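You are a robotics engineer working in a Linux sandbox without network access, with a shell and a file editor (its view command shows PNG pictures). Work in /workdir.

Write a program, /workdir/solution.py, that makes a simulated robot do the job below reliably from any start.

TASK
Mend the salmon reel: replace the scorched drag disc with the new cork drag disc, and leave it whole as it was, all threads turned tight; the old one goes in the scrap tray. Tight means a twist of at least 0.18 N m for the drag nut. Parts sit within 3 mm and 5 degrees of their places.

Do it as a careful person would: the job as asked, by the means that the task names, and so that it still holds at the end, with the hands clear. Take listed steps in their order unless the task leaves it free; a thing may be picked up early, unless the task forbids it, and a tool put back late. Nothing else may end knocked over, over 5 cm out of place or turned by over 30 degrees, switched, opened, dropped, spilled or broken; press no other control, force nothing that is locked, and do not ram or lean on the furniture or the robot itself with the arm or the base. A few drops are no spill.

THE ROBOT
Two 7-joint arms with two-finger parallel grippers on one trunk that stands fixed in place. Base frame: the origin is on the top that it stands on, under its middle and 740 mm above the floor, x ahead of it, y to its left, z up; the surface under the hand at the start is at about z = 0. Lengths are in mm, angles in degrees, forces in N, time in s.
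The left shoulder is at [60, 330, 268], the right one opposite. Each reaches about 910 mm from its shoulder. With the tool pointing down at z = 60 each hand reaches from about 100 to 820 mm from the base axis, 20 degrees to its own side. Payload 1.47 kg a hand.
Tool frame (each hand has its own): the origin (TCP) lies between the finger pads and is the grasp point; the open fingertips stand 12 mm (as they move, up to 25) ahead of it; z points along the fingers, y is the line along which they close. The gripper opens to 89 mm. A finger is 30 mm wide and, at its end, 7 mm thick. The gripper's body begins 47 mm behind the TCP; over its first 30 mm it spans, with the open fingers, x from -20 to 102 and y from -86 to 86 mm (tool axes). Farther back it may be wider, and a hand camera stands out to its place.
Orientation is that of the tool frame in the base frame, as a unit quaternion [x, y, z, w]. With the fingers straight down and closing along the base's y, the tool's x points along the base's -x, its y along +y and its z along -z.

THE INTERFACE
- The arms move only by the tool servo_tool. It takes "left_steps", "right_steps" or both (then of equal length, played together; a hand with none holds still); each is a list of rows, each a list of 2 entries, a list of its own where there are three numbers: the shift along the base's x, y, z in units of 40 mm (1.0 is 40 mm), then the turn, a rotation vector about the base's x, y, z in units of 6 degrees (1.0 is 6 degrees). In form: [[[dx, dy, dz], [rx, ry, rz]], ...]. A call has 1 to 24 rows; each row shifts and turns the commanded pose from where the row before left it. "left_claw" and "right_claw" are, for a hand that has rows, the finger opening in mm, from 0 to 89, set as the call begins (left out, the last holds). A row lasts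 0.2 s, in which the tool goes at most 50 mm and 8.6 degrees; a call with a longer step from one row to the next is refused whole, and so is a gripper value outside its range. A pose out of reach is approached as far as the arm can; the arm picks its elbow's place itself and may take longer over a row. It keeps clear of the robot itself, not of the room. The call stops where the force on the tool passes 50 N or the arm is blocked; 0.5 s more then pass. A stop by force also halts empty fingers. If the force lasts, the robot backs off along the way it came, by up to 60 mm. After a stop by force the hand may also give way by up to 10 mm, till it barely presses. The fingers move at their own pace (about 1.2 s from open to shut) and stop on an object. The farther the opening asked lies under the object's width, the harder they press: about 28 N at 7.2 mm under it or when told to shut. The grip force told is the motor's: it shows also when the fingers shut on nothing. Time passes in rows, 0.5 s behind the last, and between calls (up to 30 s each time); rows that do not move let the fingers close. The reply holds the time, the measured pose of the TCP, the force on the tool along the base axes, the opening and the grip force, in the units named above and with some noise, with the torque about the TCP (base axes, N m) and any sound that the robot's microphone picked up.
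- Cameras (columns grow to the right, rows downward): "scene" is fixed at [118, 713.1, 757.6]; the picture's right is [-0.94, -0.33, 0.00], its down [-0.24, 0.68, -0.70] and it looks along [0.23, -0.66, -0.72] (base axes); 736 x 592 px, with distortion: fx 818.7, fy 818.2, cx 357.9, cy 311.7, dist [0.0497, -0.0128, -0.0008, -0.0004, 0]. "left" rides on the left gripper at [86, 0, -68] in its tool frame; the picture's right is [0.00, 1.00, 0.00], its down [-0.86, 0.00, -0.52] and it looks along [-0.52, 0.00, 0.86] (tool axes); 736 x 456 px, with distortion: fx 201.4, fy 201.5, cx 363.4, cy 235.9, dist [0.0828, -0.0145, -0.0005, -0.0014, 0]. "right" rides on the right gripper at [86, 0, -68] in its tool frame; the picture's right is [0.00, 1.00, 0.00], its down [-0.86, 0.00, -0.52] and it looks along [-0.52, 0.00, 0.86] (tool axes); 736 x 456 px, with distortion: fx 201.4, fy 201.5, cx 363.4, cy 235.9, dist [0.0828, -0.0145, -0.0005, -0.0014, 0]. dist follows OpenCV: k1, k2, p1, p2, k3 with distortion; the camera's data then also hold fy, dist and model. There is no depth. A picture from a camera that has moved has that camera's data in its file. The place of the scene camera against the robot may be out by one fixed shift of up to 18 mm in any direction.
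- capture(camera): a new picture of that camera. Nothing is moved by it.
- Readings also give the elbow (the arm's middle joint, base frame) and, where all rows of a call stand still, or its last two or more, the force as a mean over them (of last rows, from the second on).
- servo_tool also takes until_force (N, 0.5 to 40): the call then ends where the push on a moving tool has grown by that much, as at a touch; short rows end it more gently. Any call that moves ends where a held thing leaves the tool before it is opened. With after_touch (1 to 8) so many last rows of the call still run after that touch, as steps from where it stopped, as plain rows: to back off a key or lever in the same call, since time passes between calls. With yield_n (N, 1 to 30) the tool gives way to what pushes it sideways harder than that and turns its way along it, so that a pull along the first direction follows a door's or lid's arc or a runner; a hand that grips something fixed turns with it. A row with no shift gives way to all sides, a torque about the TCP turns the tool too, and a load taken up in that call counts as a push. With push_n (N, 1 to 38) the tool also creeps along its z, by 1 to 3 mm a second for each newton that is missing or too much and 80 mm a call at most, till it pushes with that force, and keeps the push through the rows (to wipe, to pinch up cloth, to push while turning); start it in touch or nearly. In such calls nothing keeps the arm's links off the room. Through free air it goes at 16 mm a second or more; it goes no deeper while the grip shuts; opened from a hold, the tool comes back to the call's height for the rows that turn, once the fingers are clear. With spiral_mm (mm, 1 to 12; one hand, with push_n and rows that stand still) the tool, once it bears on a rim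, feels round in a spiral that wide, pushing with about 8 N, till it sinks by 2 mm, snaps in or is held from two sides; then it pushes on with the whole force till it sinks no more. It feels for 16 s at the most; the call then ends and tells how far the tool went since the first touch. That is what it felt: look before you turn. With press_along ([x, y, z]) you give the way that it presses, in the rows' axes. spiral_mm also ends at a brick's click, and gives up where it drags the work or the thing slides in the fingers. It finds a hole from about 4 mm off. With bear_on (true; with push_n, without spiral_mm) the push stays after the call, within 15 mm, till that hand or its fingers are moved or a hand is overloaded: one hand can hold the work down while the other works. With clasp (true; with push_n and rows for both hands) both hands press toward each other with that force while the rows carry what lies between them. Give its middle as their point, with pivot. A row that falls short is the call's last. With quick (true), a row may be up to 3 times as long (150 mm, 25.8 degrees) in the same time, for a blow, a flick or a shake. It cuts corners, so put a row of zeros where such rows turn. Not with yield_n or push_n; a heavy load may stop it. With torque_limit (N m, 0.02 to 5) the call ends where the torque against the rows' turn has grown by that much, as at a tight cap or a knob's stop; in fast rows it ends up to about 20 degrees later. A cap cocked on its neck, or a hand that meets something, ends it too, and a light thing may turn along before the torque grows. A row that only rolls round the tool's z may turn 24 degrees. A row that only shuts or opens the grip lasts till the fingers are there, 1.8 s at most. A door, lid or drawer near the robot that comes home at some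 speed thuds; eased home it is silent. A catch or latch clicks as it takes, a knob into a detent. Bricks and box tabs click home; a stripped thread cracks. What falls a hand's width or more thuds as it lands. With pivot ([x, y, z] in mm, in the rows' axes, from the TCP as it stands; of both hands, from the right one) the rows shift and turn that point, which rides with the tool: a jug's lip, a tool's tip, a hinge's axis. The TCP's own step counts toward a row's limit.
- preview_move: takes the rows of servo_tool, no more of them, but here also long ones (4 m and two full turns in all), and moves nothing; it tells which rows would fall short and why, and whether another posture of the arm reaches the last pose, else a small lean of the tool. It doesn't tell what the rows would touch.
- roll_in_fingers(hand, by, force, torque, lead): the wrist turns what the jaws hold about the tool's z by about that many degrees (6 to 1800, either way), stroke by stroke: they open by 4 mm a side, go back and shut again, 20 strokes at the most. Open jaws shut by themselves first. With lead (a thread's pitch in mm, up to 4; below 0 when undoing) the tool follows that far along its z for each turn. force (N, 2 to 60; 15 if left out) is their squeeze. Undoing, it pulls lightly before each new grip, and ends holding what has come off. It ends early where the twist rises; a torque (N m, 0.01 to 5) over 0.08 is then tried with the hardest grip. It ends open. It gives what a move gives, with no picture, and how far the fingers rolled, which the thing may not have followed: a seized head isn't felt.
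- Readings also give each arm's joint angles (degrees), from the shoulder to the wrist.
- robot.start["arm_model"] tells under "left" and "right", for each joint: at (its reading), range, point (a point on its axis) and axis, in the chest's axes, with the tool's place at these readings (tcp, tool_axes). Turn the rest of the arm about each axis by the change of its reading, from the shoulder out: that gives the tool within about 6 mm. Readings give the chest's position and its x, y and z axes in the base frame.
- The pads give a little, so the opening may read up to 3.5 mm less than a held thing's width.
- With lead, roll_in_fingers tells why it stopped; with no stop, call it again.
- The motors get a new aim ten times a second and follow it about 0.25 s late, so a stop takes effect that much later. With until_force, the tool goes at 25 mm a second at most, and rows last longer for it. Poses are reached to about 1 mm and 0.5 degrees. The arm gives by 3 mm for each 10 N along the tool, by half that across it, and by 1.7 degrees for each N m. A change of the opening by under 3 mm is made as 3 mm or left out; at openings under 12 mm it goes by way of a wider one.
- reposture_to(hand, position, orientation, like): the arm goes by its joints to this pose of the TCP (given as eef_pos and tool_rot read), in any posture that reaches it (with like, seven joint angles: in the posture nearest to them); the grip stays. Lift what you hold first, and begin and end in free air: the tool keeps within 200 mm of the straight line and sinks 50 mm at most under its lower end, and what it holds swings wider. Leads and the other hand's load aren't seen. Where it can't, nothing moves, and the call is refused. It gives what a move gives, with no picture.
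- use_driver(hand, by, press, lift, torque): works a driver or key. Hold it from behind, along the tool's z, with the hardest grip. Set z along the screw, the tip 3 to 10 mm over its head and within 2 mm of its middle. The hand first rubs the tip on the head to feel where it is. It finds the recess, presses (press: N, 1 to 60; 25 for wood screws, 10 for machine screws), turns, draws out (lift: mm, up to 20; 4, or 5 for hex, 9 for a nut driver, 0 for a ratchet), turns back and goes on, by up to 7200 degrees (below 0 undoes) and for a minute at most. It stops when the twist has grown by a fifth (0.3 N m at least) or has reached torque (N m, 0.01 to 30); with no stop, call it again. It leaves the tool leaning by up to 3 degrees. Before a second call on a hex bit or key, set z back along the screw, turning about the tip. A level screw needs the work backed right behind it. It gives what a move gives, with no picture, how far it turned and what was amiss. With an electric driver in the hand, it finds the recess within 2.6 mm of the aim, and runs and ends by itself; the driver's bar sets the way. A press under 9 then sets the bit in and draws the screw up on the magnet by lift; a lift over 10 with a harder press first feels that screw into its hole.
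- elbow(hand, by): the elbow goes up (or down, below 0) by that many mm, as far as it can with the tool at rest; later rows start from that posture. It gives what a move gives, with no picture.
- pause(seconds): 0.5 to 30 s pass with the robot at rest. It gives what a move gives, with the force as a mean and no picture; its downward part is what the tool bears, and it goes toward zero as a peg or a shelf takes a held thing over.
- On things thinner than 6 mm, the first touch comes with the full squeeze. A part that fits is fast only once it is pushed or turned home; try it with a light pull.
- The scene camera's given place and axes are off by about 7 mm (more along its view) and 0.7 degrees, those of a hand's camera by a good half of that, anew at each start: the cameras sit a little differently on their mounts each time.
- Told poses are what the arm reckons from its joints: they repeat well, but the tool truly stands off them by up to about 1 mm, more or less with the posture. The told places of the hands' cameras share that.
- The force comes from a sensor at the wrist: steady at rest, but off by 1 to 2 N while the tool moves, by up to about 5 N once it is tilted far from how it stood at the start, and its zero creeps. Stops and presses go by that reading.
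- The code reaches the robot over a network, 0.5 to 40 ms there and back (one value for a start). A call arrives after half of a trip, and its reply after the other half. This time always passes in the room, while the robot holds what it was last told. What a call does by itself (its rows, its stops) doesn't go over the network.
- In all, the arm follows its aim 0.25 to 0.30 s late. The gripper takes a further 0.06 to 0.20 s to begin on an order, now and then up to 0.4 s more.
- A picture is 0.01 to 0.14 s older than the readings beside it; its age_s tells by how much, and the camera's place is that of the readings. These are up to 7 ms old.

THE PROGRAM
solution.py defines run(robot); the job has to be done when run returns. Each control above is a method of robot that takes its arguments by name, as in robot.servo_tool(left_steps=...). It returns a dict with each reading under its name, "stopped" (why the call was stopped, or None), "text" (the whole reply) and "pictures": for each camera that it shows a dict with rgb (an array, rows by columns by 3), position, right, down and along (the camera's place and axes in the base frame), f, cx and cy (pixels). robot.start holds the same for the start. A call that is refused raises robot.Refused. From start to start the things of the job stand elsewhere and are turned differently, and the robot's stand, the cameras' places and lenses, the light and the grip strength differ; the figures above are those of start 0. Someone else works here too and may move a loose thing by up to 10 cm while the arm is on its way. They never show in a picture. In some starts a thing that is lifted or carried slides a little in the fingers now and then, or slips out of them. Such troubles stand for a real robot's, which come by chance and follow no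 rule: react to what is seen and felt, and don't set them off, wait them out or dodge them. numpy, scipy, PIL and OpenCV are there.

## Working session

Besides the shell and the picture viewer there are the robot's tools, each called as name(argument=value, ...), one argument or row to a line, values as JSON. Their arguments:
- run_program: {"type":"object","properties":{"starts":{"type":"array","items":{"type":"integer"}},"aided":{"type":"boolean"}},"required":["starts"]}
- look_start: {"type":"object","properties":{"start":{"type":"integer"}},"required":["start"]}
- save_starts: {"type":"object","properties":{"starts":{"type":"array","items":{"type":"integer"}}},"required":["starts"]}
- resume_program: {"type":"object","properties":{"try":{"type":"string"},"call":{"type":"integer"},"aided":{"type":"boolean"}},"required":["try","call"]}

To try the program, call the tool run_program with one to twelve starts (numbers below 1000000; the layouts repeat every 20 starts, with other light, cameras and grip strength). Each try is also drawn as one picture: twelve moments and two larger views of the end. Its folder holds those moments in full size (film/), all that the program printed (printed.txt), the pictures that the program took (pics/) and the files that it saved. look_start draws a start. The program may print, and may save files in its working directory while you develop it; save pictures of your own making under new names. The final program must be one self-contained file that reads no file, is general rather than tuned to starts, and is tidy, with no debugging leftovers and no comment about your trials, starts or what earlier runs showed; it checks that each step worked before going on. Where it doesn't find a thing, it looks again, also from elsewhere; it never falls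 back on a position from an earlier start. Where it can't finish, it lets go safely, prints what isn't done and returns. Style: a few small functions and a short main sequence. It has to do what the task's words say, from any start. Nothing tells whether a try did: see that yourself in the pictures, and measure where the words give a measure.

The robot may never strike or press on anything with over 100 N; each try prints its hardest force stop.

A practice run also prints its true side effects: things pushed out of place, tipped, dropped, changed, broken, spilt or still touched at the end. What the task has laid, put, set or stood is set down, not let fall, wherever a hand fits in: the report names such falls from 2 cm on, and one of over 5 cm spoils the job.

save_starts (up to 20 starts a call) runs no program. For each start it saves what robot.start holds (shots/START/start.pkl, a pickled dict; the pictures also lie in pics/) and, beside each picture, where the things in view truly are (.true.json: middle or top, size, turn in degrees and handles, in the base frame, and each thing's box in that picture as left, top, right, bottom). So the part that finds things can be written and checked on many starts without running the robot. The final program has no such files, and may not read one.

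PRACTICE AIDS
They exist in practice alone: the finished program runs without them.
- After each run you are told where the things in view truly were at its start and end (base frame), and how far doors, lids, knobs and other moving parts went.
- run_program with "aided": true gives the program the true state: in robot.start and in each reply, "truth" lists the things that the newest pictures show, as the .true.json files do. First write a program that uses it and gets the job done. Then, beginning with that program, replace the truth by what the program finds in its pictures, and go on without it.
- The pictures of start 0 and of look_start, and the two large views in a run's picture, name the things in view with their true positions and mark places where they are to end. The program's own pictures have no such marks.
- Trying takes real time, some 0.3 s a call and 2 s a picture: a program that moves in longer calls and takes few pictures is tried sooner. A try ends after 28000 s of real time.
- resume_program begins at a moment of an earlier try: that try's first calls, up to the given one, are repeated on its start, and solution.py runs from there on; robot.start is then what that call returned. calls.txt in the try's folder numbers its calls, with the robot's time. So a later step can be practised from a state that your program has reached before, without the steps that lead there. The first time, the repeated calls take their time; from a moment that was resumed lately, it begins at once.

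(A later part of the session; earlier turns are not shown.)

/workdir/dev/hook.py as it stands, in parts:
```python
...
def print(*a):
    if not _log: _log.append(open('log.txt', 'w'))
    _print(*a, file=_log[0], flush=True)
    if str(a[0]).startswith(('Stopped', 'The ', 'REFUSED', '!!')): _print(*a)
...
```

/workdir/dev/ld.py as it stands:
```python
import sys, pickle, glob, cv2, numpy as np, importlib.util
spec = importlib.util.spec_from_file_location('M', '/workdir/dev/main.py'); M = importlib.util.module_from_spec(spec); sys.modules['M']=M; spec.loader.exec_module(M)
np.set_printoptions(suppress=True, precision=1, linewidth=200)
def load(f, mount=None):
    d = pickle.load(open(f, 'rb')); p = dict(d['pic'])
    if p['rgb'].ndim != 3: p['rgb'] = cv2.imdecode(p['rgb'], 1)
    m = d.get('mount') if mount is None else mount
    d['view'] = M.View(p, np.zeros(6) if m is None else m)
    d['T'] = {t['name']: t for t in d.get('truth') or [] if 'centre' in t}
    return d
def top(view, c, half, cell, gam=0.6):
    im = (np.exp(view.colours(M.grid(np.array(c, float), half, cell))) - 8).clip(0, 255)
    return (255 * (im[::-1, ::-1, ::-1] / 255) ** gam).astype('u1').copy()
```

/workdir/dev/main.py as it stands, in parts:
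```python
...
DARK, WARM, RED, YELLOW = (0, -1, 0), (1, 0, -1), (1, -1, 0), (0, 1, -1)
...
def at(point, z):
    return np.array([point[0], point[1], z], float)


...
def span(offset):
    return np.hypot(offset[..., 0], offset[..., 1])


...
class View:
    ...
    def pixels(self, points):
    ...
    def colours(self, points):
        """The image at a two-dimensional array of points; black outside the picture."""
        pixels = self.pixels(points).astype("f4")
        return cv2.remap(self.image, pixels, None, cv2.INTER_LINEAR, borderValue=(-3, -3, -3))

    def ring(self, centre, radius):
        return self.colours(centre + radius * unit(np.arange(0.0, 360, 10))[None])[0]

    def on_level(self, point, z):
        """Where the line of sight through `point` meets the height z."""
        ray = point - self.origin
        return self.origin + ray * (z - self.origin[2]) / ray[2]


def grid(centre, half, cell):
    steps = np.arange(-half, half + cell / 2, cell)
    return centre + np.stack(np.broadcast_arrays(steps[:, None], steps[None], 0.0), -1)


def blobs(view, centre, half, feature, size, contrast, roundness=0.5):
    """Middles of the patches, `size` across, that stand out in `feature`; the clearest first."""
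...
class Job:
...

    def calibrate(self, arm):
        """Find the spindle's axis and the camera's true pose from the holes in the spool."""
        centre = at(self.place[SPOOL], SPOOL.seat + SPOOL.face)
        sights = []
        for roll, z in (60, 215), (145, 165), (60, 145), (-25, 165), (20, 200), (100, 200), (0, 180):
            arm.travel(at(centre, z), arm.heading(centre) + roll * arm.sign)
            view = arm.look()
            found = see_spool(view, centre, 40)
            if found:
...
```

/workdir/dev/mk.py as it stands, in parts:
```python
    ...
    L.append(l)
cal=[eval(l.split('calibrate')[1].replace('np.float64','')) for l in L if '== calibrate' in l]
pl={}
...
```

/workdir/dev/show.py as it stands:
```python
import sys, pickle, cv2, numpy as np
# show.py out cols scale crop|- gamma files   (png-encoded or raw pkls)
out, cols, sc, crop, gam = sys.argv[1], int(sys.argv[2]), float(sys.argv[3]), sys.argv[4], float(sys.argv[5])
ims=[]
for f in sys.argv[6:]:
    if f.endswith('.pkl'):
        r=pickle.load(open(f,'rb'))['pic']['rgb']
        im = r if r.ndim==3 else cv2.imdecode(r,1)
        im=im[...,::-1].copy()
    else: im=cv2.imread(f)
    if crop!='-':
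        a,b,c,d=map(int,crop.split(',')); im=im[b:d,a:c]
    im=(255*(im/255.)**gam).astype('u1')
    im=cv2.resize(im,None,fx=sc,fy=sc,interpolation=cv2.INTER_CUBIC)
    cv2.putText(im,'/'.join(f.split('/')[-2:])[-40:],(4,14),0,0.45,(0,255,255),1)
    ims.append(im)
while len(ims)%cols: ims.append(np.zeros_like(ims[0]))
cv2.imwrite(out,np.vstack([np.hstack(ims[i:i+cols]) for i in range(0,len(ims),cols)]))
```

```bash
cd /workdir; sed -n 355,420p runs/039_start52/log.txt | cut -c1-190; echo; sed -n 330,385p runs/039_start56/log.txt | cut -c1-190; python3 dev/show.py a.png 2 1 - 0.7 runs/039_start52/325_r_locate.pkl runs/039_start52/331_r_search.pkl runs/039_start52/343_r_locate.pkl runs/039_start52/348_r_locate.pkl
```

```text
301   657 r new/locate/grip                    [ 202.1 -148.7  227.2] e[89.9  0.1] f[-0.9 -0.8  0.4] t0.0 w70.0 j[60, -52, -6, 157, -5, 75, -32] 
302   658 r new/locate/look                    [ 202.1 -148.7  227.2] e[89.9  0.1] f[-0.9 -0.7  0.3] t0.01 w70.0 j[60, -52, -6, 157, -5, 75, -32] 
303 PIC new/locate/look
304   659 r travel/follow/move                 [ 202.5 -149.8  227.1] e[89.9  0.1] f[-0.7 -0.8  0.3] t0.0 w70.0 j[60, -52, -7, 157, -6, 75, -33] 
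305   660 r locate/travel/move                 [ 202.5 -150.5  116.5] e[90.  -0.1] f[-0.9 -0.9  0.3] t0.03 w70.0 j[58, -43, -8, 172, -7, 52, -33] 
306   661 r new/locate/grip                    [ 202.5 -150.5  116.6] e[90.  -0.2] f[-0.9 -0.5  0.2] t0.0 w70.0 j[58, -44, -8, 172, -7, 51, -33] 
307   662 r new/locate/look                    [ 202.5 -150.4  116.6] e[90.  -0.2] f[-0.9 -0.5  0.2] t0.01 w70.0 j[58, -44, -8, 172, -7, 51, -33] 
308 PIC new/locate/look
   == locate ('spool', np.True_, array([ 202.8, -149.1,    0. ]))
309   662 r bring/pick_up                      [ 203.4 -149.6  116.8] e[90.  -0.2] f[-1.1 -0.6  0.2] t0.0 w70.0 j[58, -43, -8, 172, -7, 51, -33] 
310   664 r pick_up/take/move                  [ 202.5 -149.5   82.6] e[90.4 -0.2] f[-0.9 -0.4  0.5] t0.0 w44.0 j[58, -36, -9, 175, -8, 42, -34] 
311   667 r pick_up/take/feel                  [ 202.7 -149.1   51. ] e[90.4 -0.1] f[-0.5 -0.6  0.4] t0.01 w44.0 j[58, -27, -10, 176, -8, 31, -34] 
312   668 r pick_up/take/move                  [ 202.4 -149.    52.9] e[90.5 -0.2] f[-0.8 -0.1  0.3] t0.01 w44.0 j[58, -28, -10, 176, -8, 32, -34] 
313   669 r take/close_on/grip                 [ 202.4 -149.1   53. ] e[90.4 -0.2] f[-0.9 -0.3  1. ] t-0.01 w28.0 j[58, -28, -9, 176, -8, 32, -34] 
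314   671 r fit/carry/feel                     [ 202.4 -149.8   88.7] e[90.5 -0.2] f[-0.7 -0.9 -1.6] t0.01 w28.0 j[58, -38, -9, 174, -8, 43, -34] 
315   672 r carry/follow/move                  [ 207.1 -134.7   89.2] e[90.9 -0.1] f[-0.6 -0.3 -1.2] t0.01 w28.0 j[60, -33, -8, 172, -6, 42, -33] 
316   673 r carry/follow/move                  [235.2 -65.2 163.4] e[91.2 -0.2] f[-1.1 -0.8  0.1] t0.01 w16.0 j[64, -26, -8, 153, -4, 53, -31] the held thing left the tool; the comman
The spool has slipped out of the fingers.
317   675 r bring/grip                         [235.2 -65.3 163.4] e[91.2 -0.2] f[-1.1 -0.8  0.2] t0.0 w44.0 j[64, -26, -8, 153, -4, 53, -31] 
318   676 r travel/rise/move                   [234.9 -65.4 226.1] e[91.2 -0.3] f[-0.7 -0.5  0.2] t0.02 w44.0 j[64, -31, -6, 145, -4, 65, -32] 
319   678 r locate/travel/follow               [235.1 -65.5 225.8] e[-90.4  -0.2] f[-0.8 -0.8  0.3] t0.02 w44.0 j[26, -34, 26, 145, 16, 67, 133] 
320   679 r travel/follow/move                 [235.2 -65.2 226.1] e[-89.6  -0.1] f[-0.8 -0.3  0.5] t0.01 w44.0 j[26, -34, 26, 145, 15, 67, 132] 
321   680 r travel/follow/lift_elbow           [235.3 -65.  226.3] e[-89.6  -0.1] f[-0.9 -0.5  0.8] t0.0 w44.0 j[37, -31, 17, 145, 10, 66, 138] 
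      > right hand out of reach, approached as far as the arm can: row 1
322   680 r locate/travel/move                 [235.3 -64.9 226.3] e[-90.2   0. ] f[-0.8 -0.4  0.5] t0.01 w44.0 j[37, -31, 17, 145, 10, 66, 138] 
323   682 r new/locate/grip                    [235.3 -64.9 226.3] e[-90.2   0. ] f[-0.8 -0.5  0.5] t0.01 w70.0 j[37, -31, 17, 145, 10, 66, 138] 
324   683 r new/locate/look                    [235.3 -64.9 226.3] e[-90.2   0. ] f[-0.8 -0.5  0.6] t0.01 w70.0 j[37, -31, 17, 145, 10, 66, 138] 
325 PIC new/locate/look
      TRUTH reel spool [ 331. -240.   37.] yaw -48.0 tilt 17
      TRUTH scrap tray [ 342. -331.   11.] yaw -90.0 tilt 0
   == locate ('spool', False, array([235.2, -65.2,   0. ]))
326   684 r travel/rise/move                   [234.6 -65.6 369.6] e[-90.2   0. ] f[-0.5 -0.7  0.6] t0.01 w70.0 j[36, -32, 14, 122, 7, 89, 138] 
327   686 r search/travel/follow               [234.9 -65.4 369.7] e[13.4 -0.1] f[-0.5 -0.7  0.2] t0.0 w70.0 j[58, -30, -1, 122, -1, 88, 44] 
328   687 r travel/follow/move                 [ 270.3 -130.   369.3] e[-0.3  0.1] f[-0.8 -0.8  0.3] t0.01 w70.0 j[53, -36, -6, 126, -4, 90, 48] 
329   687 r search/travel/move                 [ 270.  -129.4  370.6] e[0.3 0.1] f[-0.5 -0.5  0.6] t0.01 w70.0 j[53, -35, -6, 125, -4, 91, 48] 
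330   688 r new/search/look                    [ 270.1 -129.5  370.4] e[0.3 0.1] f[-0.5 -0.5  0.5] t0.01 w70.0 j[53, -35, -6, 125, -4, 91, 48] 
331 PIC new/search/look
      TRUTH scorched drag disc [ 341. -325.    9.] yaw -79.0 tilt 0
332   690 r travel/follow/move                 [ 280.9 -225.2  370.4] e[ 1.8 -0. ] f[-0.9 -0.7  0.5] t0.0 w70.0 j[50, -47, -14, 130, -10, 96, 37] 
333   691 r travel/follow/move                 [ 289.9 -300.5  370.8] e[ 0.1 -0.2] f[-0.9 -0.5  0.6] t0.01 w70.0 j[47, -53, -20, 130, -16, 100, 31] 
334   692 r travel/follow/lift_elbow           [ 290.  -300.2  370.5] e[0.1 0. ] f[-0.7 -0.7  0.6] t0.0 w70.0 j[28, -48, -11, 131, -8, 97, 20] 
      > right hand out of reach, approached as far as the arm can: row 1
335   692 r search/travel/move                 [ 290.  -300.4  370.6] e[ 0.1 -0.1] f[-0.7 -0.7  0.5] t0.0 w70.0 j[28, -48, -11, 131, -8, 97, 20] 
336   693 r new/search/look                    [ 290.  -300.3  370.6] e[ 0.1 -0.1] f[-0.6 -0.7  0.7] t0.0 w70.0 j[28, -48, -11, 131, -8, 97, 20] 
337 PIC new/search/look
   == search ('spool', array([ 328., -237.,    0.]))
338   696 r travel/follow/move                 [ 329.  -236.   369.5] e[90.   0.2] f[-0.7 -0.9  0.6] t0.0 w70.0 j[59, -42, -25, 125, -16, 94, -51] 
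339   698 r travel/follow/lift_elbow           [ 328.9 -236.   369.4] e[89.8  0.2] f[-0.9 -1.1  0.4] t0.01 w70.0 j[33, -37, -9, 126, -6, 91, -64] 
      > right hand out of reach, approached as far as the arm can: row 1
340   699 r locate/travel/move                 [ 327.8 -237.2  226.6] e[89.8  0.2] f[-0.7 -0.8  0.4] t0.01 w70.0 j[32, -39, -11, 150, -8, 68, -64] 
341   700 r new/locate/grip                    [ 327.6 -237.1  226.9] e[89.8  0.2] f[-0.5 -0.7  0.4] t0.02 w70.0 j[32, -39, -11, 150, -8, 68, -64] 
342   701 r new/locate/look                    [ 327.6 -237.1  226.9] e[89.8  0.2] f[-0.4 -0.8  0.5] t0.01 w70.0 j[32, -39, -11, 150, -8, 68, -64] 
343 PIC new/locate/look
344   701 r travel/follow/move                 [ 331.1 -243.9  226.8] e[90.3 -0.3] f[-0.6 -0.6  0.4] t0.01 w70.0 j[32, -38, -12, 150, -8, 68, -65] 
345   702 r locate/travel/move                 [ 331.3 -243.3  116.6] e[89.8  0.1] f[-1.1 -0.9  0.8] t0.01 w70.0 j[31, -28, -14, 162, -10, 45, -65] 
346   703 r new/locate/grip                    [ 331.6 -242.8  116.2] e[89.8 -0. ] f[-0.3 -0.8  0.6] t0.01 w70.0 j[31, -28, -14, 162, -10, 45, -65] 
347   704 r new/locate/look                    [ 331.6 -242.9  116.3] e[89.8 -0. ] f[-0.3 -0.8  0.5] t0.01 w70.0 j[31, -28, -14, 162, -10, 45, -65] 
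348 PIC new/locate/look
   == locate ('spool', False, array([ 328., -237.,    0.]))
349   706 r travel/rise/move                   [ 331.4 -243.1  369.3] e[89.8 -0. ] f[-0.6 -0.6  0.6] t0.0 w70.0 j[32, -38, -9, 126, -6, 91, -65] 
350   709 r travel/follow/move                 [ 270.7 -130.   370. ] e[0. 0.] f[-0.5 -0.8  0.6] t0.01 w70.0 j[12, -39, 20, 125, 12, 92, 28] 
351   710 r travel/follow/lift_elbow           [ 270.6 -130.1  369.5] e[0.1 0. ] f[-0.5 -0.5  0.4] t0.01 w70.0 j[24, -37, 13, 125, 8, 91, 34] 
      > right hand out of reach, approached as far as the arm can: row 1
352   711 r search/travel/move                 [ 269.7 -129.2  369.8] e[-0.5  0.3] f[-0.9 -1.   0.2] t0.0 w70.0 j[24, -37, 13, 125, 8, 91, 35] 
353   712 r new/search/look                    [ 269.8 -129.3  369.7] e[-0.5  0.3] f[-0.8 -1.   0.3] t0.0 w70.0 j[24, -37, 13, 125, 8, 91, 35] 
354 PIC new/search/look

279   616 l new/locate/grip                    [219.7 322.7 112.2] e[-2.5 14.3] f[-0.7  0.4 -0.6] t0.02 w70.0 j[10, -47, -9, 172, -6, 69, 6] 
280   618 l new/locate/look                    [219.8 322.7 112.3] e[-2.5 14.3] f[-0.9  0.1 -0.7] t0.01 w70.0 j[10, -47, -9, 172, -6, 69, 6] 
281 PIC new/locate/look
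   == locate ('cork disc', np.True_, array([216.1, 322.4,  13. ]))
282   619 l pick_up/take/move                  [221.7 322.4  66. ] e[-2.6 14.4] f[-0.8  0.5  0. ] t0.01 w62.0 j[10, -36, -10, 176, -7, 55, 5] 
283   622 l pick_up/take/feel                  [222.3 322.1  31.9] e[-2.5 14.3] f[-0.9  0.6 -0.4] t0.02 w62.0 j[10, -26, -10, 178, -7, 43, 5] 
284   623 l pick_up/take/move                  [222.2 322.1  35.8] e[-2.5 14.3] f[-0.8  0.4 -0.5] t0.01 w62.0 j[10, -28, -10, 178, -7, 44, 5] 
285   624 l take/close_on/grip                 [222.3 322.1  35.8] e[-2.5 14.3] f[-0.8  0.4 -0.3] t0.0 w45.5 j[10, -28, -10, 178, -7, 44, 5] 
286   626 l fit/carry/feel                     [222.  322.   58.1] e[-2.5 14.3] f[-1.1  0.5 -0.8] t0.01 w45.5 j[10, -35, -10, 177, -7, 52, 5] 
287   627 l carry/follow/move                  [227.6 221.   58.5] e[-42.2  14. ] f[-0.8  0.  -0.3] t-0.01 w45.5 j[34, -24, 1, 170, -2, 48, -6] 
288   628 l carry/follow/move                  [217.4 196.3  59. ] e[-52.7  14.2] f[-0.8  0.5 -0.1] t-0.02 w34.0 j[39, -22, 4, 168, -1, 48, -9] the held thing left the tool; the comman
The cork disc has slipped out of the fingers.
289   630 l fit_cork_disc/bring/grip           [217.4 196.4  58.9] e[-52.7  14.2] f[-0.9  0.4 -0.1] t-0.02 w62.0 j[39, -22, 4, 168, -1, 48, -9] 
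290   631 l travel/rise/move                   [216.5 196.2 209.4] e[-52.7  14.1] f[-0.5  0.1 -0.4] t-0.02 w62.0 j[39, -42, 3, 153, 0, 82, -11] 
291   634 l travel/follow/move                 [218.  196.4 209. ] e[-135.1    0.2] f[-1.2  0.4 -0.1] t-0.01 w62.0 j[60, -60, -16, 162, -14, 77, -80] 
292   635 l locate/travel/move                 [218.1 196.4 209.2] e[-135.     0.1] f[-1.2  0.3 -0.3] t0.0 w62.0 j[60, -60, -16, 162, -14, 77, -80] 
293   636 l new/locate/grip                    [217.8 196.3 209. ] e[-135.     0.1] f[-1.3  0.6 -0.1] t-0.01 w70.0 j[60, -60, -16, 162, -14, 77, -80] 
294   637 l new/locate/look                    [217.8 196.3 209. ] e[-135.     0.1] f[-1.5  0.6  0.1] t-0.01 w70.0 j[60, -60, -16, 162, -14, 77, -80] 
295 PIC new/locate/look
      TRUTH cork drag disc [209. 208.   5.] yaw 171.0 tilt 0
296   638 l travel/follow/move                 [209.7 208.4 208.8] e[-135.     0.1] f[-0.9  0.4 -0.4] t-0.01 w70.0 j[59, -64, -15, 164, -14, 80, -80] 
297   639 l locate/travel/move                 [211.  208.1  99.8] e[-135.    -0.3] f[-1.   0.3 -0.2] t0.0 w70.0 j[54, -55, -22, 178, -21, 57, -82] 
298   640 l new/locate/grip                    [210.8 208.9  98.7] e[-135.    -0.2] f[-0.8  0.3 -0.4] t0.0 w70.0 j[54, -56, -22, 179, -22, 57, -82] 
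299   641 l new/locate/look                    [210.8 208.9  98.8] e[-135.    -0.2] f[-0.9  0.2 -0.4] t0.0 w70.0 j[54, -56, -22, 179, -22, 57, -82] 
300 PIC new/locate/look
   == locate ('cork disc', np.True_, array([209. , 207.8,   0. ]))
301   642 l pick_up/take/move                  [209.3 207.3  50.7] e[-135.    -0.3] f[-0.8  0.1 -0.3] t-0.01 w62.0 j[66, -47, -45, 181, -45, 46, -69] 
302   646 l pick_up/take/feel                  [209.3 207.6  20.7] e[-135.    -0.2] f[-1.   1.   1.2] t0.01 w62.0 j[86, -54, -77, 178, -75, 55, -52] the force on the tool changed by as much
303   647 l pick_up/take/move                  [209.3 207.1  23.9] e[-135.    -0.2] f[-0.8  0.5 -0.1] t0.0 w62.0 j[85, -55, -75, 178, -74, 56, -52] 
304   648 l take/close_on/grip                 [209.2 207.1  23.9] e[-135.    -0.2] f[-0.8  0.5  0.3] t0.0 w45.5 j[85, -55, -75, 178, -74, 56, -52] 
305   650 l fit/carry/feel                     [208.6 207.6  59.8] e[-135.    -0.2] f[-0.8  0.2 -0.5] t-0.01 w45.5 j[80, -65, -62, 178, -62, 66, -57] 
306   651 l carry/follow/move                  [209.7 196.   60.4] e[-132.5   -0.2] f[-1.1  0.7 -0.5] t-0.02 w45.5 j[85, -62, -63, 177, -61, 64, -51] 
307   653 l carry/follow/move                  [209.8 121.1 134.6] e[-113.1   -0.1] f[-0.8  0.3 -0.1] t0.0 w34.0 j[103, -54, -49, 163, -42, 66, -25] the held thing left the tool; the comman
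The cork disc has slipped out of the fingers.
308   654 l fit_cork_disc/bring/grip           [209.8 121.1 134.6] e[-113.1   -0. ] f[-0.8  0.2 -0.2] t-0.01 w62.0 j[103, -54, -49, 163, -42, 66, -25] 
309   655 l travel/rise/move                   [209.8 120.8 209.2] e[-113.1   -0.2] f[-1.1  0.3 -0.1] t-0.01 w62.0 j[104, -58, -40, 154, -34, 79, -26] 
310   658 l travel/follow/move                 [209.9 120.9 208.7] e[-180.    0.] f[-0.9  0.5 -0.2] t-0.01 w62.0 j[118, -70, -47, 152, -44, 90, -81] 
311   659 l travel/follow/lift_elbow           [210.1 121.5 208.7] e[-179.9    0.1] f[-0.6  0.4  0.1] t-0.01 w62.0 j[75, -46, -18, 156, -14, 69, -112] 
      > left hand out of reach, approached as far as the arm can: row 1
312   660 l locate/travel/move                 [209.4 120.5 209.8] e[-179.9    0.1] f[-0.8  0.4 -0.1] t-0.01 w62.0 j[75, -46, -18, 156, -14, 69, -112] 
313   661 l new/locate/grip                    [209.4 120.5 209.5] e[-179.9    0.5] f[-1.   0.4 -0.3] t-0.01 w70.0 j[75, -46, -18, 156, -14, 69, -112] 
314   662 l new/locate/look                    [209.4 120.5 209.4] e[-179.9    0.5] f[-0.8  0.5 -0.1] t-0.02 w70.0 j[75, -46, -18, 156, -14, 69, -112] 
315 PIC new/locate/look
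      TRUTH cork drag disc [175. 190.   5.] yaw -152.0 tilt 180
   == locate ('cork disc', False, array([209.8, 121.1,   0. ]))
316   664 l travel/rise/move                   [209.3 120.8 370.5] e[-180.     0.5] f[-0.9  0.3 -0.3] t-0.01 w70.0 j[76, -44, -13, 129, -9, 94, -114] 
317   666 l search/travel/follow               [209.1 120.4 369.6] e[-10.8   0.1] f[-1.4  0.6 -0.5] t0.01 w70.0 j[26, -45, 17, 128, 12, 95, 28] 
318   667 l travel/follow/move                 [271.2 130.3 370.8] e[-0.3 -0. ] f[-0.9  0.6 -0.2] t-0.01 w70.0 j[20, -37, 15, 125, 9, 91, 32] 
319   668 l search/travel/move                 [270.4 129.7 369.6] e[0.2 0.1] f[-1.1  0.7 -0.3] t-0.01 w70.0 j[20, -37, 16, 125, 9, 92, 33] 
320   669 l new/search/look                    [270.4 129.7 369.6] e[0.1 0.2] f[-1.   0.6 -0.6] t0.0 w70.0 j[20, -37, 16, 125, 9, 92, 33] 
321 PIC new/search/look
322   670 l travel/follow/move                 [280.1 225.8 369.7] e[-1.8 -0.1] f[-1.   0.3  0. ] t-0.01 w70.0 j[18, -45, 4, 130, 3, 94, 19] 
323   672 l travel/follow/move                 [289.5 299.8 369.3] e[-0.1  0.2] f[-1.   0.  -0.2] t-0.01 w70.0 j[15, -47, -4, 131, -3, 96, 12] 
324   672 l search/travel/move                 [290.7 299.1 370.3] e[-0.1 -0.3] f[-0.9  0.3 -0.6] t0.0 w70.0 j[15, -47, -4, 131, -3, 95, 12] 
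325   673 l new/search/look                    [290.7 299.  370.4] e[-0.1 -0.3] f[-1.1  0.3 -0.5] t0.0 w70.0 j[15, -47, -4, 131, -3, 95, 12] 
326 PIC new/search/look
```

View /workdir/a.png

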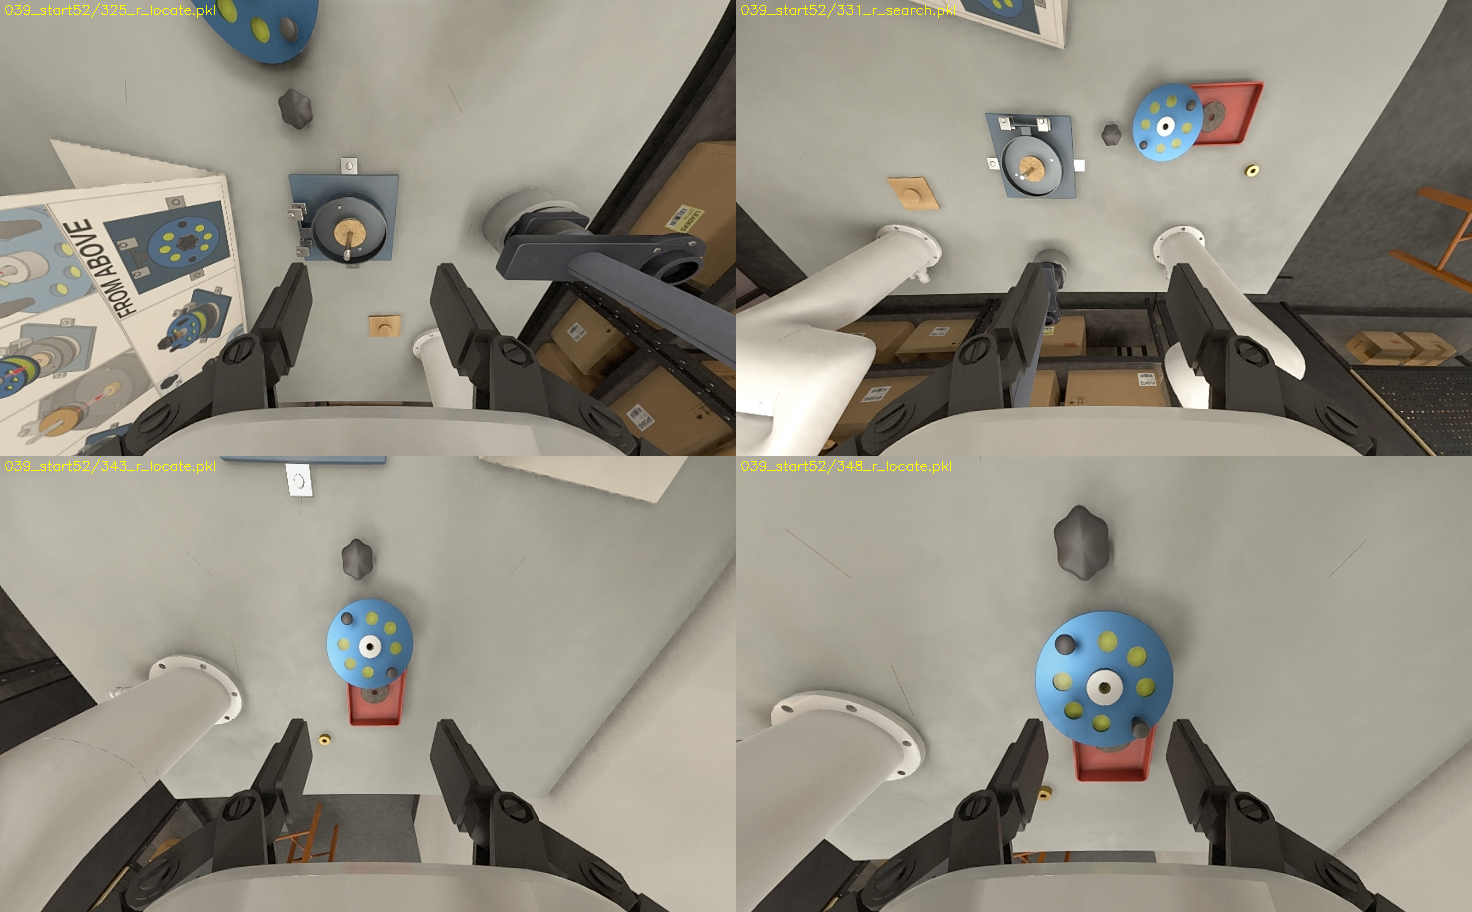

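```bash
cd /workdir; python3 - <<'E'
import json,glob
f=sorted(glob.glob('shots/0/**/*.true.json',recursive=True))[0]
d=json.load(open(f))
for t in (d if isinstance(d,list) else d.get('things',d)): print({k:v for k,v in t.items() if k!='box'})
E
python3 dev/show.py a.png 2 2 250,60,520,330 0.7 runs/039_start52/254_r_scrap.pkl runs/039_start52/290_l_fit_cork_disc.pkl runs/039_start56/315_l_locate.pkl runs/039_start52/325_r_locate.pkl; ls runs/039_start56/film runs/039_start52/film
```

```text
{'name': 'cork drag disc', 'centre': [279.0, 315.0, 18.0], 'size': [46.0, 46.0, 9.0], 'yaw': -116.0, 'tilt': 0, 'foot_top_z': [13.0, 22.0]}
{'name': 'reel spool', 'centre': [260.0, 100.0, 64.0], 'size': [112.0, 112.0, 47.0], 'yaw': -90.0, 'tilt': 0, 'foot_top_z': [41.0, 88.0]}
{'name': 'thrust collar', 'centre': [260.0, 100.0, 84.0], 'size': [22.0, 22.0, 9.0], 'yaw': -90.0, 'tilt': 0, 'foot_top_z': [80.0, 89.0]}
{'name': 'drag nut', 'centre': [260.0, 100.0, 101.0], 'size': [36.0, 36.0, 23.0], 'yaw': -90.0, 'tilt': 0, 'foot_top_z': [89.0, 112.0]}
{'name': 'reel scrap', 'top': [330.0, -210.0, 4.0], 'size': [114.0, 84.0], 'yaw': -90.0}
{'name': 'disc rest', 'centre': [279.0, 315.0, 7.0], 'size': [70.0, 70.0, 13.0], 'yaw': -116.0, 'tilt': 0, 'foot_top_z': [0.0, 13.0]}
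{'name': 'reel leaflet', 'centre': [493.0, 119.0, 133.0], 'size': [420.0, 193.0, 265.0], 'yaw': -100.0, 'tilt': 0, 'foot_top_z': [0.0, 265.0]}
{'name': 'scrap tray', 'centre': [330.0, -210.0, 11.0], 'size': [120.0, 90.0, 22.0], 'yaw': -90.0, 'tilt': 0, 'foot_top_z': [0.0, 22.0]}
runs/039_start52/film:
00_0s.png
01_23s.png
02_56s.png
03_82s.png
04_119s.png
05_153s.png
06_213s.png
07_267s.png
08_442s.png
09_564s.png
10_742s.png
11_802s.png

runs/039_start56/film:
00_0s.png
01_23s.png
02_56s.png
03_77s.png
04_103s.png
05_150s.png
06_187s.png
07_262s.png
08_341s.png
09_463s.png
10_650s.png
11_711s.png
```

View /workdir/a.png

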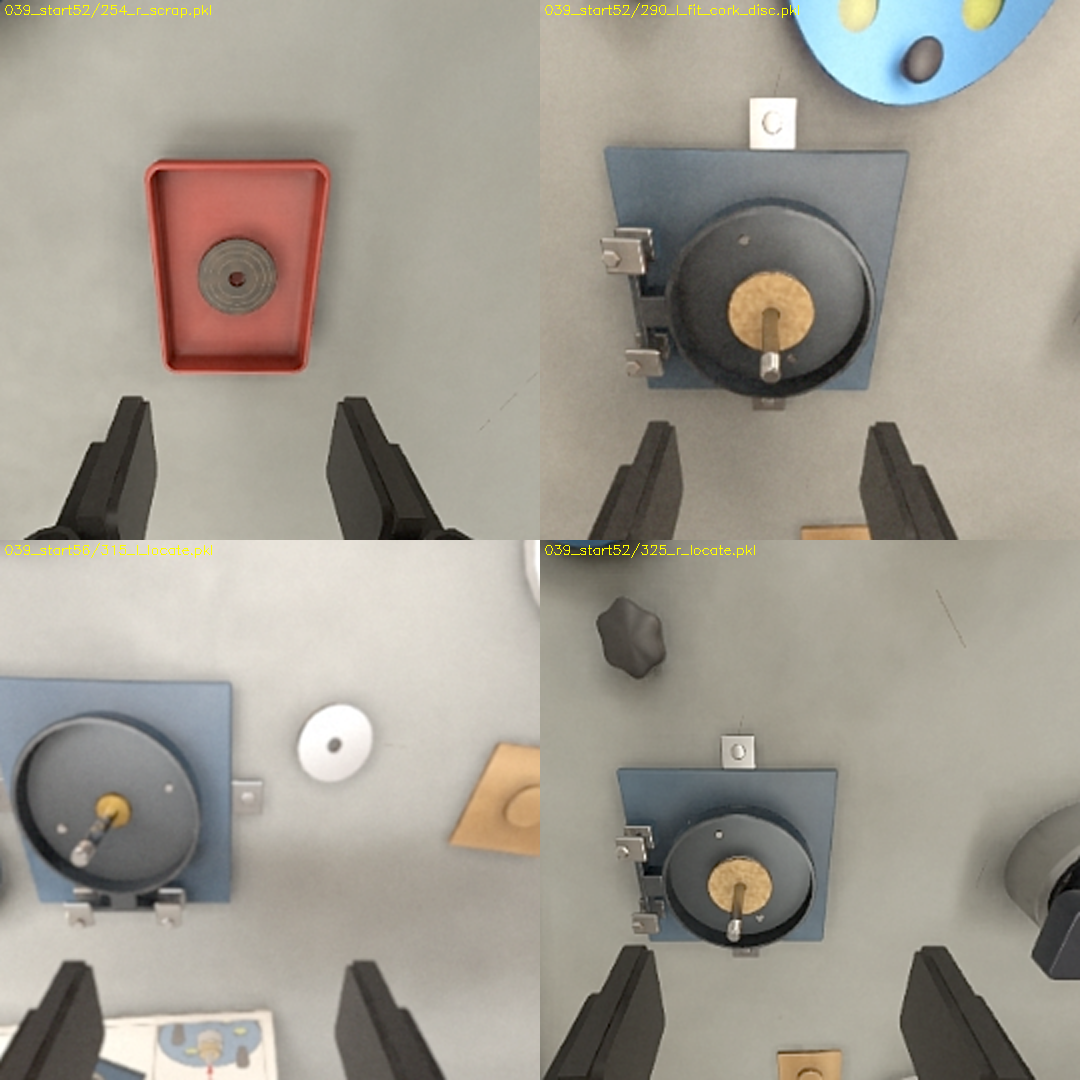

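```bash
cd /workdir; python3 - <<'E'
import sys; sys.path.insert(0,'dev')
from ld import *
from scipy.optimize import least_squares
A=load('runs/039_start52/290_l_fit_cork_disc.pkl')['view'];B=load('runs/039_start52/325_r_locate.pkl')['view'];C=load('runs/039_start52/331_r_search.pkl')['view']
print(A.origin,B.origin,C.origin)
im=[top(v,[260,0,z],110,0.6) for z in (30,40,50) for v in (A,B,C)] if 0 else None
import re
cal=[l for l in open('runs/039_start52/log.txt') if '== calibrate' in l]; print(cal)
reel=np.array(eval(cal[1].split('calibrate')[1].replace('np.float64',''))[1])
def top2(v,z):
    im=np.exp(v.colours(M.grid(reel+[20,0,z],100,0.6))); return (255*(im[::-1,::-1,::-1].clip(0,2)/2)**0.6).astype('u1')
rows=[]
for z in 35,42,50:
    a,b,c=[top2(v,z) for v in (A,B,C)]
    g=lambda i:cv2.cvtColor(i,cv2.COLOR_BGR2GRAY)
    rows.append(np.dstack([g(a),g(c),g(c)]))
cv2.imwrite('a.png',cv2.resize(np.hstack(rows),None,fx=1.5,fy=1.5))
E
```

```text
[259.8 -95.1 237.8] [ 239.7 -148.4  294.2] [ 353.7 -123.6  437.7]
['   == calibrate ([-0.01, -5.02, -8.53, -0.17, -0.37, -0.23], [259.04, -0.14, 0.0], np.float64(90.02748190640213))\n', '   == calibrate ([-4.69, 2.23, 1.54, -0.23, 0.1, -0.35], [260.02, 0.8, 0.0], np.float64(90.24990404845401))\n']
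```

View /workdir/a.png

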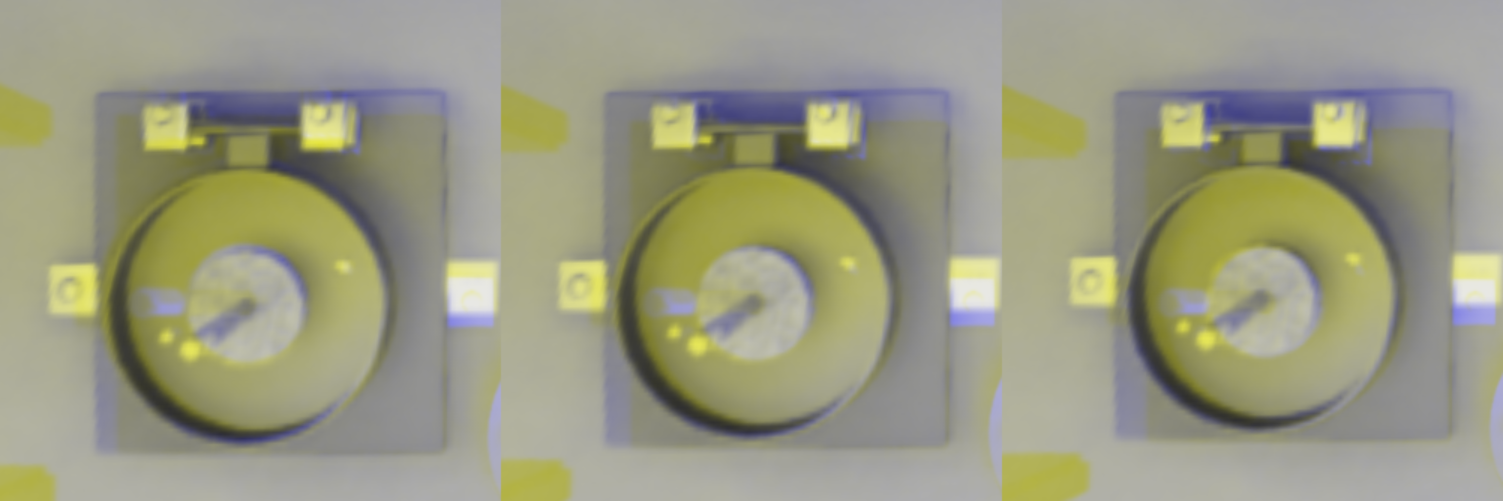

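```bash
cd /workdir; cat > dev/t13.py <<'E'
import sys; sys.path.insert(0,'dev')
from ld import *
from M import *
from multiprocessing import Pool
def one(f):
    d=load(f); t=d['T'].get('reel spool'); v=d['view']
    if not t or t['centre'][2]>55 and t['tilt']<3: return None
    c=np.array(t['centre']); top=at(c,c[2]+23.5)
    px=v.pixels(top)
    if not (30<px[0]<700 and 20<px[1]<260): return None
    half = 420 if 'search' in f or 'room' in f else 130
    cen = at(d['pos'],47)-[30,0,0] if half>200 else at(c,47)
    bores=blobs(v,cen,half,DARK,9,0.22,0.3)
    out=[]
    for p in bores:
        out.append((span(v.on_level(p,top[2])-top), np.percentile(v.ring(p,10)@WARM,25), np.median(v.ring(p,24)@WARM), np.percentile(v.ring(p,34)@YELLOW,90)))
    return f,v.origin[2],span(v.origin-top),t['tilt'],np.array(out).reshape(-1,4)
fs=[f for g in sys.argv[1:] for f in sorted(glob.glob(g))]
with Pool(8) as P: R=[r for r in P.map(one,fs) if r]
pickle.dump(R,open('/tmp/R13.pkl','wb'))
print(len(R))
E
nproc; python3 dev/t13.py 'runs/03[05789]*/*_locate.pkl' 'runs/03[05789]*/*_search.pkl' 'runs/04*/*_locate.pkl' 'runs/04*/*_search.pkl' && python3 - <<'E'
import pickle,numpy as np
np.set_printoptions(suppress=True,precision=2,linewidth=200)
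R=pickle.load(open('/tmp/R13.pkl','rb'))
good=[];bad=[]
for f,z,dist,tilt,o in R:
    lim=3+tilt*0.4
    g=o[o[:,0]<lim]
    if not len(g) and dist<220: print('MISS',f,round(z),round(dist),tilt,o[:,0].min(initial=999))
    good+= [np.r_[x,dist] for x in g]; bad+=[np.r_[x,dist] for x in o[o[:,0]>=lim]]
good=np.array(good);bad=np.array(bad)
print(len(good),np.percentile(good,[0,1,5,50,95,99,100],axis=0))
sel=(bad[:,1]>-0.35)&(bad[:,2]<-0.3)
print(len(bad),bad[sel])
E
```

```text
2
172
MISS runs/030_start0/273_r_locate.pkl 161 46 0 4.345739685662162
MISS runs/030_start0/289_r_locate.pkl 265 112 0 4.13618164882304
MISS runs/030_start0/294_r_locate.pkl 156 73 0 6.489939917869939
MISS runs/030_start0/321_r_locate.pkl 266 111 0 4.20815275528898
MISS runs/030_start0/339_r_locate.pkl 266 111 0 4.214579776021309
MISS runs/030_start0/344_r_locate.pkl 157 73 0 6.532837807089225
MISS runs/030_start11/308_r_locate.pkl 274 64 0 3.0126773594178524
MISS runs/030_start13/320_r_locate.pkl 192 90 0 4.892434594317097
MISS runs/030_start13/332_r_locate.pkl 302 157 0 4.761331319665773
MISS runs/030_start13/338_r_locate.pkl 167 112 0 7.274431928119071
MISS runs/030_start15/314_r_locate.pkl 186 88 0 5.4479058194911705
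MISS runs/030_start4/315_r_locate.pkl 302 93 0 3.2112072411646295
MISS runs/030_start4/318_r_locate.pkl 192 93 0 5.551133678285278
MISS runs/030_start4/331_r_locate.pkl 301 115 0 4.007637092851214
MISS runs/030_start4/337_r_locate.pkl 192 92 0 5.602971442681061
MISS runs/030_start7/318_r_locate.pkl 183 88 0 5.575636579949381
MISS runs/035_start1/301_r_locate.pkl 294 89 0 3.2118230397942904
MISS runs/035_start1/307_r_locate.pkl 184 88 0 5.7946354220491045
MISS runs/035_start10/374_r_locate.pkl 293 89 0 3.6419008607999066
MISS runs/035_start10/379_r_locate.pkl 183 90 0 6.227942245877983
MISS runs/035_start11/324_r_locate.pkl 181 84 0 5.767336933912941
MISS runs/035_start11/347_r_locate.pkl 182 85 0 5.999032477237727
MISS runs/035_start14/333_r_locate.pkl 183 85 0 5.0824904563020965
MISS runs/035_start15/370_r_locate.pkl 185 89 0 6.153769528908881
MISS runs/035_start16/367_r_locate.pkl 191 88 0 5.0371096158073305
MISS runs/035_start3/326_r_locate.pkl 191 94 0 5.8841908513535195
MISS runs/035_start5/309_r_locate.pkl 299 90 0 3.571512969007795
MISS runs/035_start5/314_r_locate.pkl 189 91 0 6.13202985844793
MISS runs/035_start8/375_r_locate.pkl 292 87 0 4.120163923336108
MISS runs/035_start8/380_r_locate.pkl 182 89 0 5.871762277349979
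MISS runs/035_start9/328_r_locate.pkl 182 84 0 4.892861075991755
MISS runs/037_start10/309_r_locate.pkl 293 90 0 4.339298232261027
MISS runs/037_start10/314_r_locate.pkl 184 90 0 6.484459988623154
MISS runs/037_start2/310_r_locate.pkl 299 86 0 3.0256646519316845
MISS runs/037_start2/315_r_locate.pkl 190 87 0 5.317635505429804
MISS runs/037_start20/242_r_locate.pkl 180 81 0 4.954707560099901
MISS runs/037_start20/269_r_locate.pkl 179 81 0 4.329401854858801
MISS runs/037_start20/357_r_locate.pkl 290 81 0 3.0730285845353906
MISS runs/037_start20/362_r_locate.pkl 180 82 0 5.919640247365978
MISS runs/037_start24/321_r_locate.pkl 188 84 0 5.248314211004217
MISS runs/037_start27/321_r_locate.pkl 182 84 0 4.846967197514886
MISS runs/037_start31/313_r_locate.pkl 296 89 0 3.3004440060308364
MISS runs/037_start31/319_r_locate.pkl 185 88 0 6.014073361744366
MISS runs/037_start33/317_r_locate.pkl 292 81 0 3.336622857873569
MISS runs/037_start33/322_r_locate.pkl 183 81 0 5.167195881199832
MISS runs/037_start34/323_r_locate.pkl 185 83 0 4.414460071096501
MISS runs/037_start38/310_r_locate.pkl 293 85 0 3.018572757444421
MISS runs/037_start38/315_r_locate.pkl 183 86 0 5.642878517105721
MISS runs/037_start38/327_r_locate.pkl 293 136 0 3.2903757467849424
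MISS runs/037_start38/332_r_locate.pkl 183 85 0 4.949709317531924
MISS runs/037_start6/319_r_locate.pkl 290 88 0 3.041010953316351
MISS runs/037_start6/324_r_locate.pkl 180 88 0 5.65488469607994
MISS runs/037_start9/305_r_locate.pkl 182 84 0 4.8023725918424525
MISS runs/039_start24/312_r_locate.pkl 188 83 0 5.040564418571069
MISS runs/039_start41/305_r_locate.pkl 186 94 0 5.259886417310214
MISS runs/039_start43/306_r_locate.pkl 182 85 0 4.947820312837659
MISS runs/039_start44/318_r_locate.pkl 182 80 0 5.094600968778658
MISS runs/039_start45/316_r_locate.pkl 186 93 0 5.491196233957769
MISS runs/039_start45/333_r_locate.pkl 186 92 0 5.4575658518246195
MISS runs/039_start48/348_r_locate.pkl 292 86 0 3.6235463637158722
MISS runs/039_start48/353_r_locate.pkl 181 86 0 5.63441782859698
MISS runs/039_start50/308_r_locate.pkl 298 88 0 3.3231195342686255
MISS runs/039_start50/313_r_locate.pkl 188 87 0 5.330108897444899
MISS runs/039_start52/303_r_locate.pkl 295 86 0 3.539516790782748
MISS runs/039_start52/308_r_locate.pkl 184 84 0 6.267951794856235
MISS runs/039_start52/348_r_locate.pkl 184 82 17 9.971146147446438
MISS runs/039_start52/372_r_locate.pkl 184 81 17 9.829426342598136
MISS runs/039_start52/438_r_locate.pkl 184 81 17 9.898095436995224
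MISS runs/039_start55/302_r_locate.pkl 180 85 0 5.513637959739215
MISS runs/039_start57/317_r_locate.pkl 178 83 0 5.085758991667722
MISS runs/039_start59/302_r_locate.pkl 188 88 0 4.933971597448734
MISS runs/030_start11/297_r_search.pkl 436 191 0 3.33469951063198
MISS runs/039_start56/332_l_search.pkl 438 143 0 3.6259208704237644
88 [[  1.    -1.08  -1.08  -0.46  21.16]
 [  1.28  -1.08  -1.08  -0.44  56.57]
 [  1.86  -1.01  -1.07  -0.42  69.37]
 [  5.61  -0.07  -0.99   0.64  89.78]
 [ 17.85  -0.    -0.69   0.95 329.45]
 [ 22.82   0.01  -0.38   1.01 347.08]
 [ 53.28   0.03  -0.35   1.04 455.34]]
1149 [[  4.35  -0.02  -0.87   0.39  46.15]
 [  4.14   0.1   -0.87   0.7  112.26]
 [  6.49   0.04  -0.88   0.95  72.61]
 [  4.21   0.1   -0.87   0.73 110.96]
 [  4.21   0.1   -0.86   0.74 111.13]
 [  6.53   0.04  -0.88   0.95  72.62]
 [  3.01  -0.03  -0.93   0.61  63.63]
 [  4.89  -0.02  -0.96   0.88  89.52]
 [  4.76  -0.12  -0.99   0.46 157.02]
 [  7.27  -0.07  -0.9    0.34 112.46]
 [  5.45  -0.04  -0.94   0.84  88.15]
 [  3.21  -0.09  -0.9    0.58  92.89]
 [  5.55  -0.09  -0.92   0.77  93.12]
 [  4.01  -0.02  -0.98   0.84 115.24]
 [  5.6   -0.11  -0.96   0.77  91.56]
 [  5.58   0.01  -0.94   0.93  87.8 ]
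 [  3.21  -0.05  -0.92   0.59  88.81]
 [  5.79   0.    -0.93   0.83  88.32]
 [  3.64  -0.06  -0.93   0.52  89.02]
 [  6.23  -0.06  -1.02   0.9   89.92]
 [  5.77   0.08  -0.88   0.96  84.24]
 [  6.     0.08  -0.89   0.9   85.16]
 [  5.08   0.05  -0.85   1.04  84.8 ]
 [  6.15  -0.09  -0.93   0.81  89.24]
 [  5.04  -0.1   -0.94   0.84  87.51]
 [  5.88  -0.05  -0.99   0.77  93.75]
 [  3.57  -0.03  -0.91   0.6   89.99]
 [  6.13   0.05  -0.88   0.91  90.8 ]
 [  4.12  -0.13  -0.93   0.62  87.31]
 [  5.87  -0.14  -0.98   0.76  88.61]
 [  4.89  -0.    -0.96   0.8   84.02]
 [  4.34  -0.09  -0.94   0.52  89.7 ]
 [  6.48  -0.06  -1.01   0.87  89.99]
 [  3.03  -0.02  -0.93   0.61  85.88]
 [  5.32   0.    -0.93   0.93  86.83]
 [  4.95  -0.11  -0.98   0.59  81.17]
 [  4.33  -0.15  -0.99   0.4   81.05]
 [  3.07  -0.02  -0.94   0.49  81.38]
 [  5.92   0.05  -0.95   0.96  82.15]
 [  5.25  -0.05  -0.96   0.88  84.25]
 [  4.85  -0.03  -0.91   0.94  83.65]
 [  3.3   -0.02  -0.92   0.62  89.49]
 [  6.01   0.1   -0.87   1.05  88.05]
 [  3.34  -0.    -0.95   0.59  80.61]
 [  5.17  -0.02  -0.98   1.04  81.44]
 [  4.41   0.03  -0.94   1.06  82.76]
 [  3.02  -0.1   -0.9    0.57  85.31]
 [  5.64  -0.09  -1.01   0.92  85.75]
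 [  3.29  -0.14  -0.96   0.4  136.42]
 [  4.95  -0.1   -1.04   1.01  84.7 ]
 [  3.04  -0.02  -0.91   0.57  87.52]
 [  5.65   0.03  -0.92   1.04  87.73]
 [  4.8    0.03  -0.92   0.83  84.18]
 [  5.04  -0.    -0.95   1.    83.44]
 [  5.26  -0.1   -0.93   0.79  94.45]
 [  4.95  -0.11  -0.88   0.87  85.31]
 [  5.09   0.08  -0.89   0.97  79.87]
 [  5.49  -0.08  -0.99   0.97  93.04]
 [  5.46  -0.08  -1.03   1.03  92.11]
 [  3.62  -0.04  -0.9    0.52  85.85]
 [  5.63   0.07  -0.9    0.78  85.8 ]
 [  3.32  -0.09  -0.96   0.58  87.73]
 [  5.33  -0.03  -0.99   0.93  87.34]
 [  3.54  -0.01  -0.95   0.51  85.72]
 [  6.27   0.07  -0.94   1.07  83.66]
 [  9.97  -0.    -0.99   0.96  81.64]
 [  9.83  -0.01  -0.98   0.96  80.91]
 [  9.9   -0.01  -0.98   0.95  80.9 ]
 [  5.51  -0.07  -0.95   0.9   85.11]
 [  9.29   0.01  -0.93   0.6  262.47]
 [  5.09  -0.01  -0.89   0.96  82.72]
 [  4.93  -0.06  -1.     1.03  87.5 ]
 [  3.02  -0.13  -0.95   0.22 307.93]
 [  3.85  -0.13  -0.97   0.21 307.92]
 [  3.45  -0.13  -0.97   0.21 308.33]
 [  3.33  -0.17  -0.68   0.16 191.02]
 [  8.2   -0.12  -0.97   0.31 339.37]
 [  6.04  -0.15  -0.58   0.23 248.42]
 [  9.34  -0.17  -0.57   0.07 414.22]
 [  3.63  -0.13  -0.46   0.28 142.52]
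 [  7.73  -0.17  -0.62   0.17 328.56]]
```

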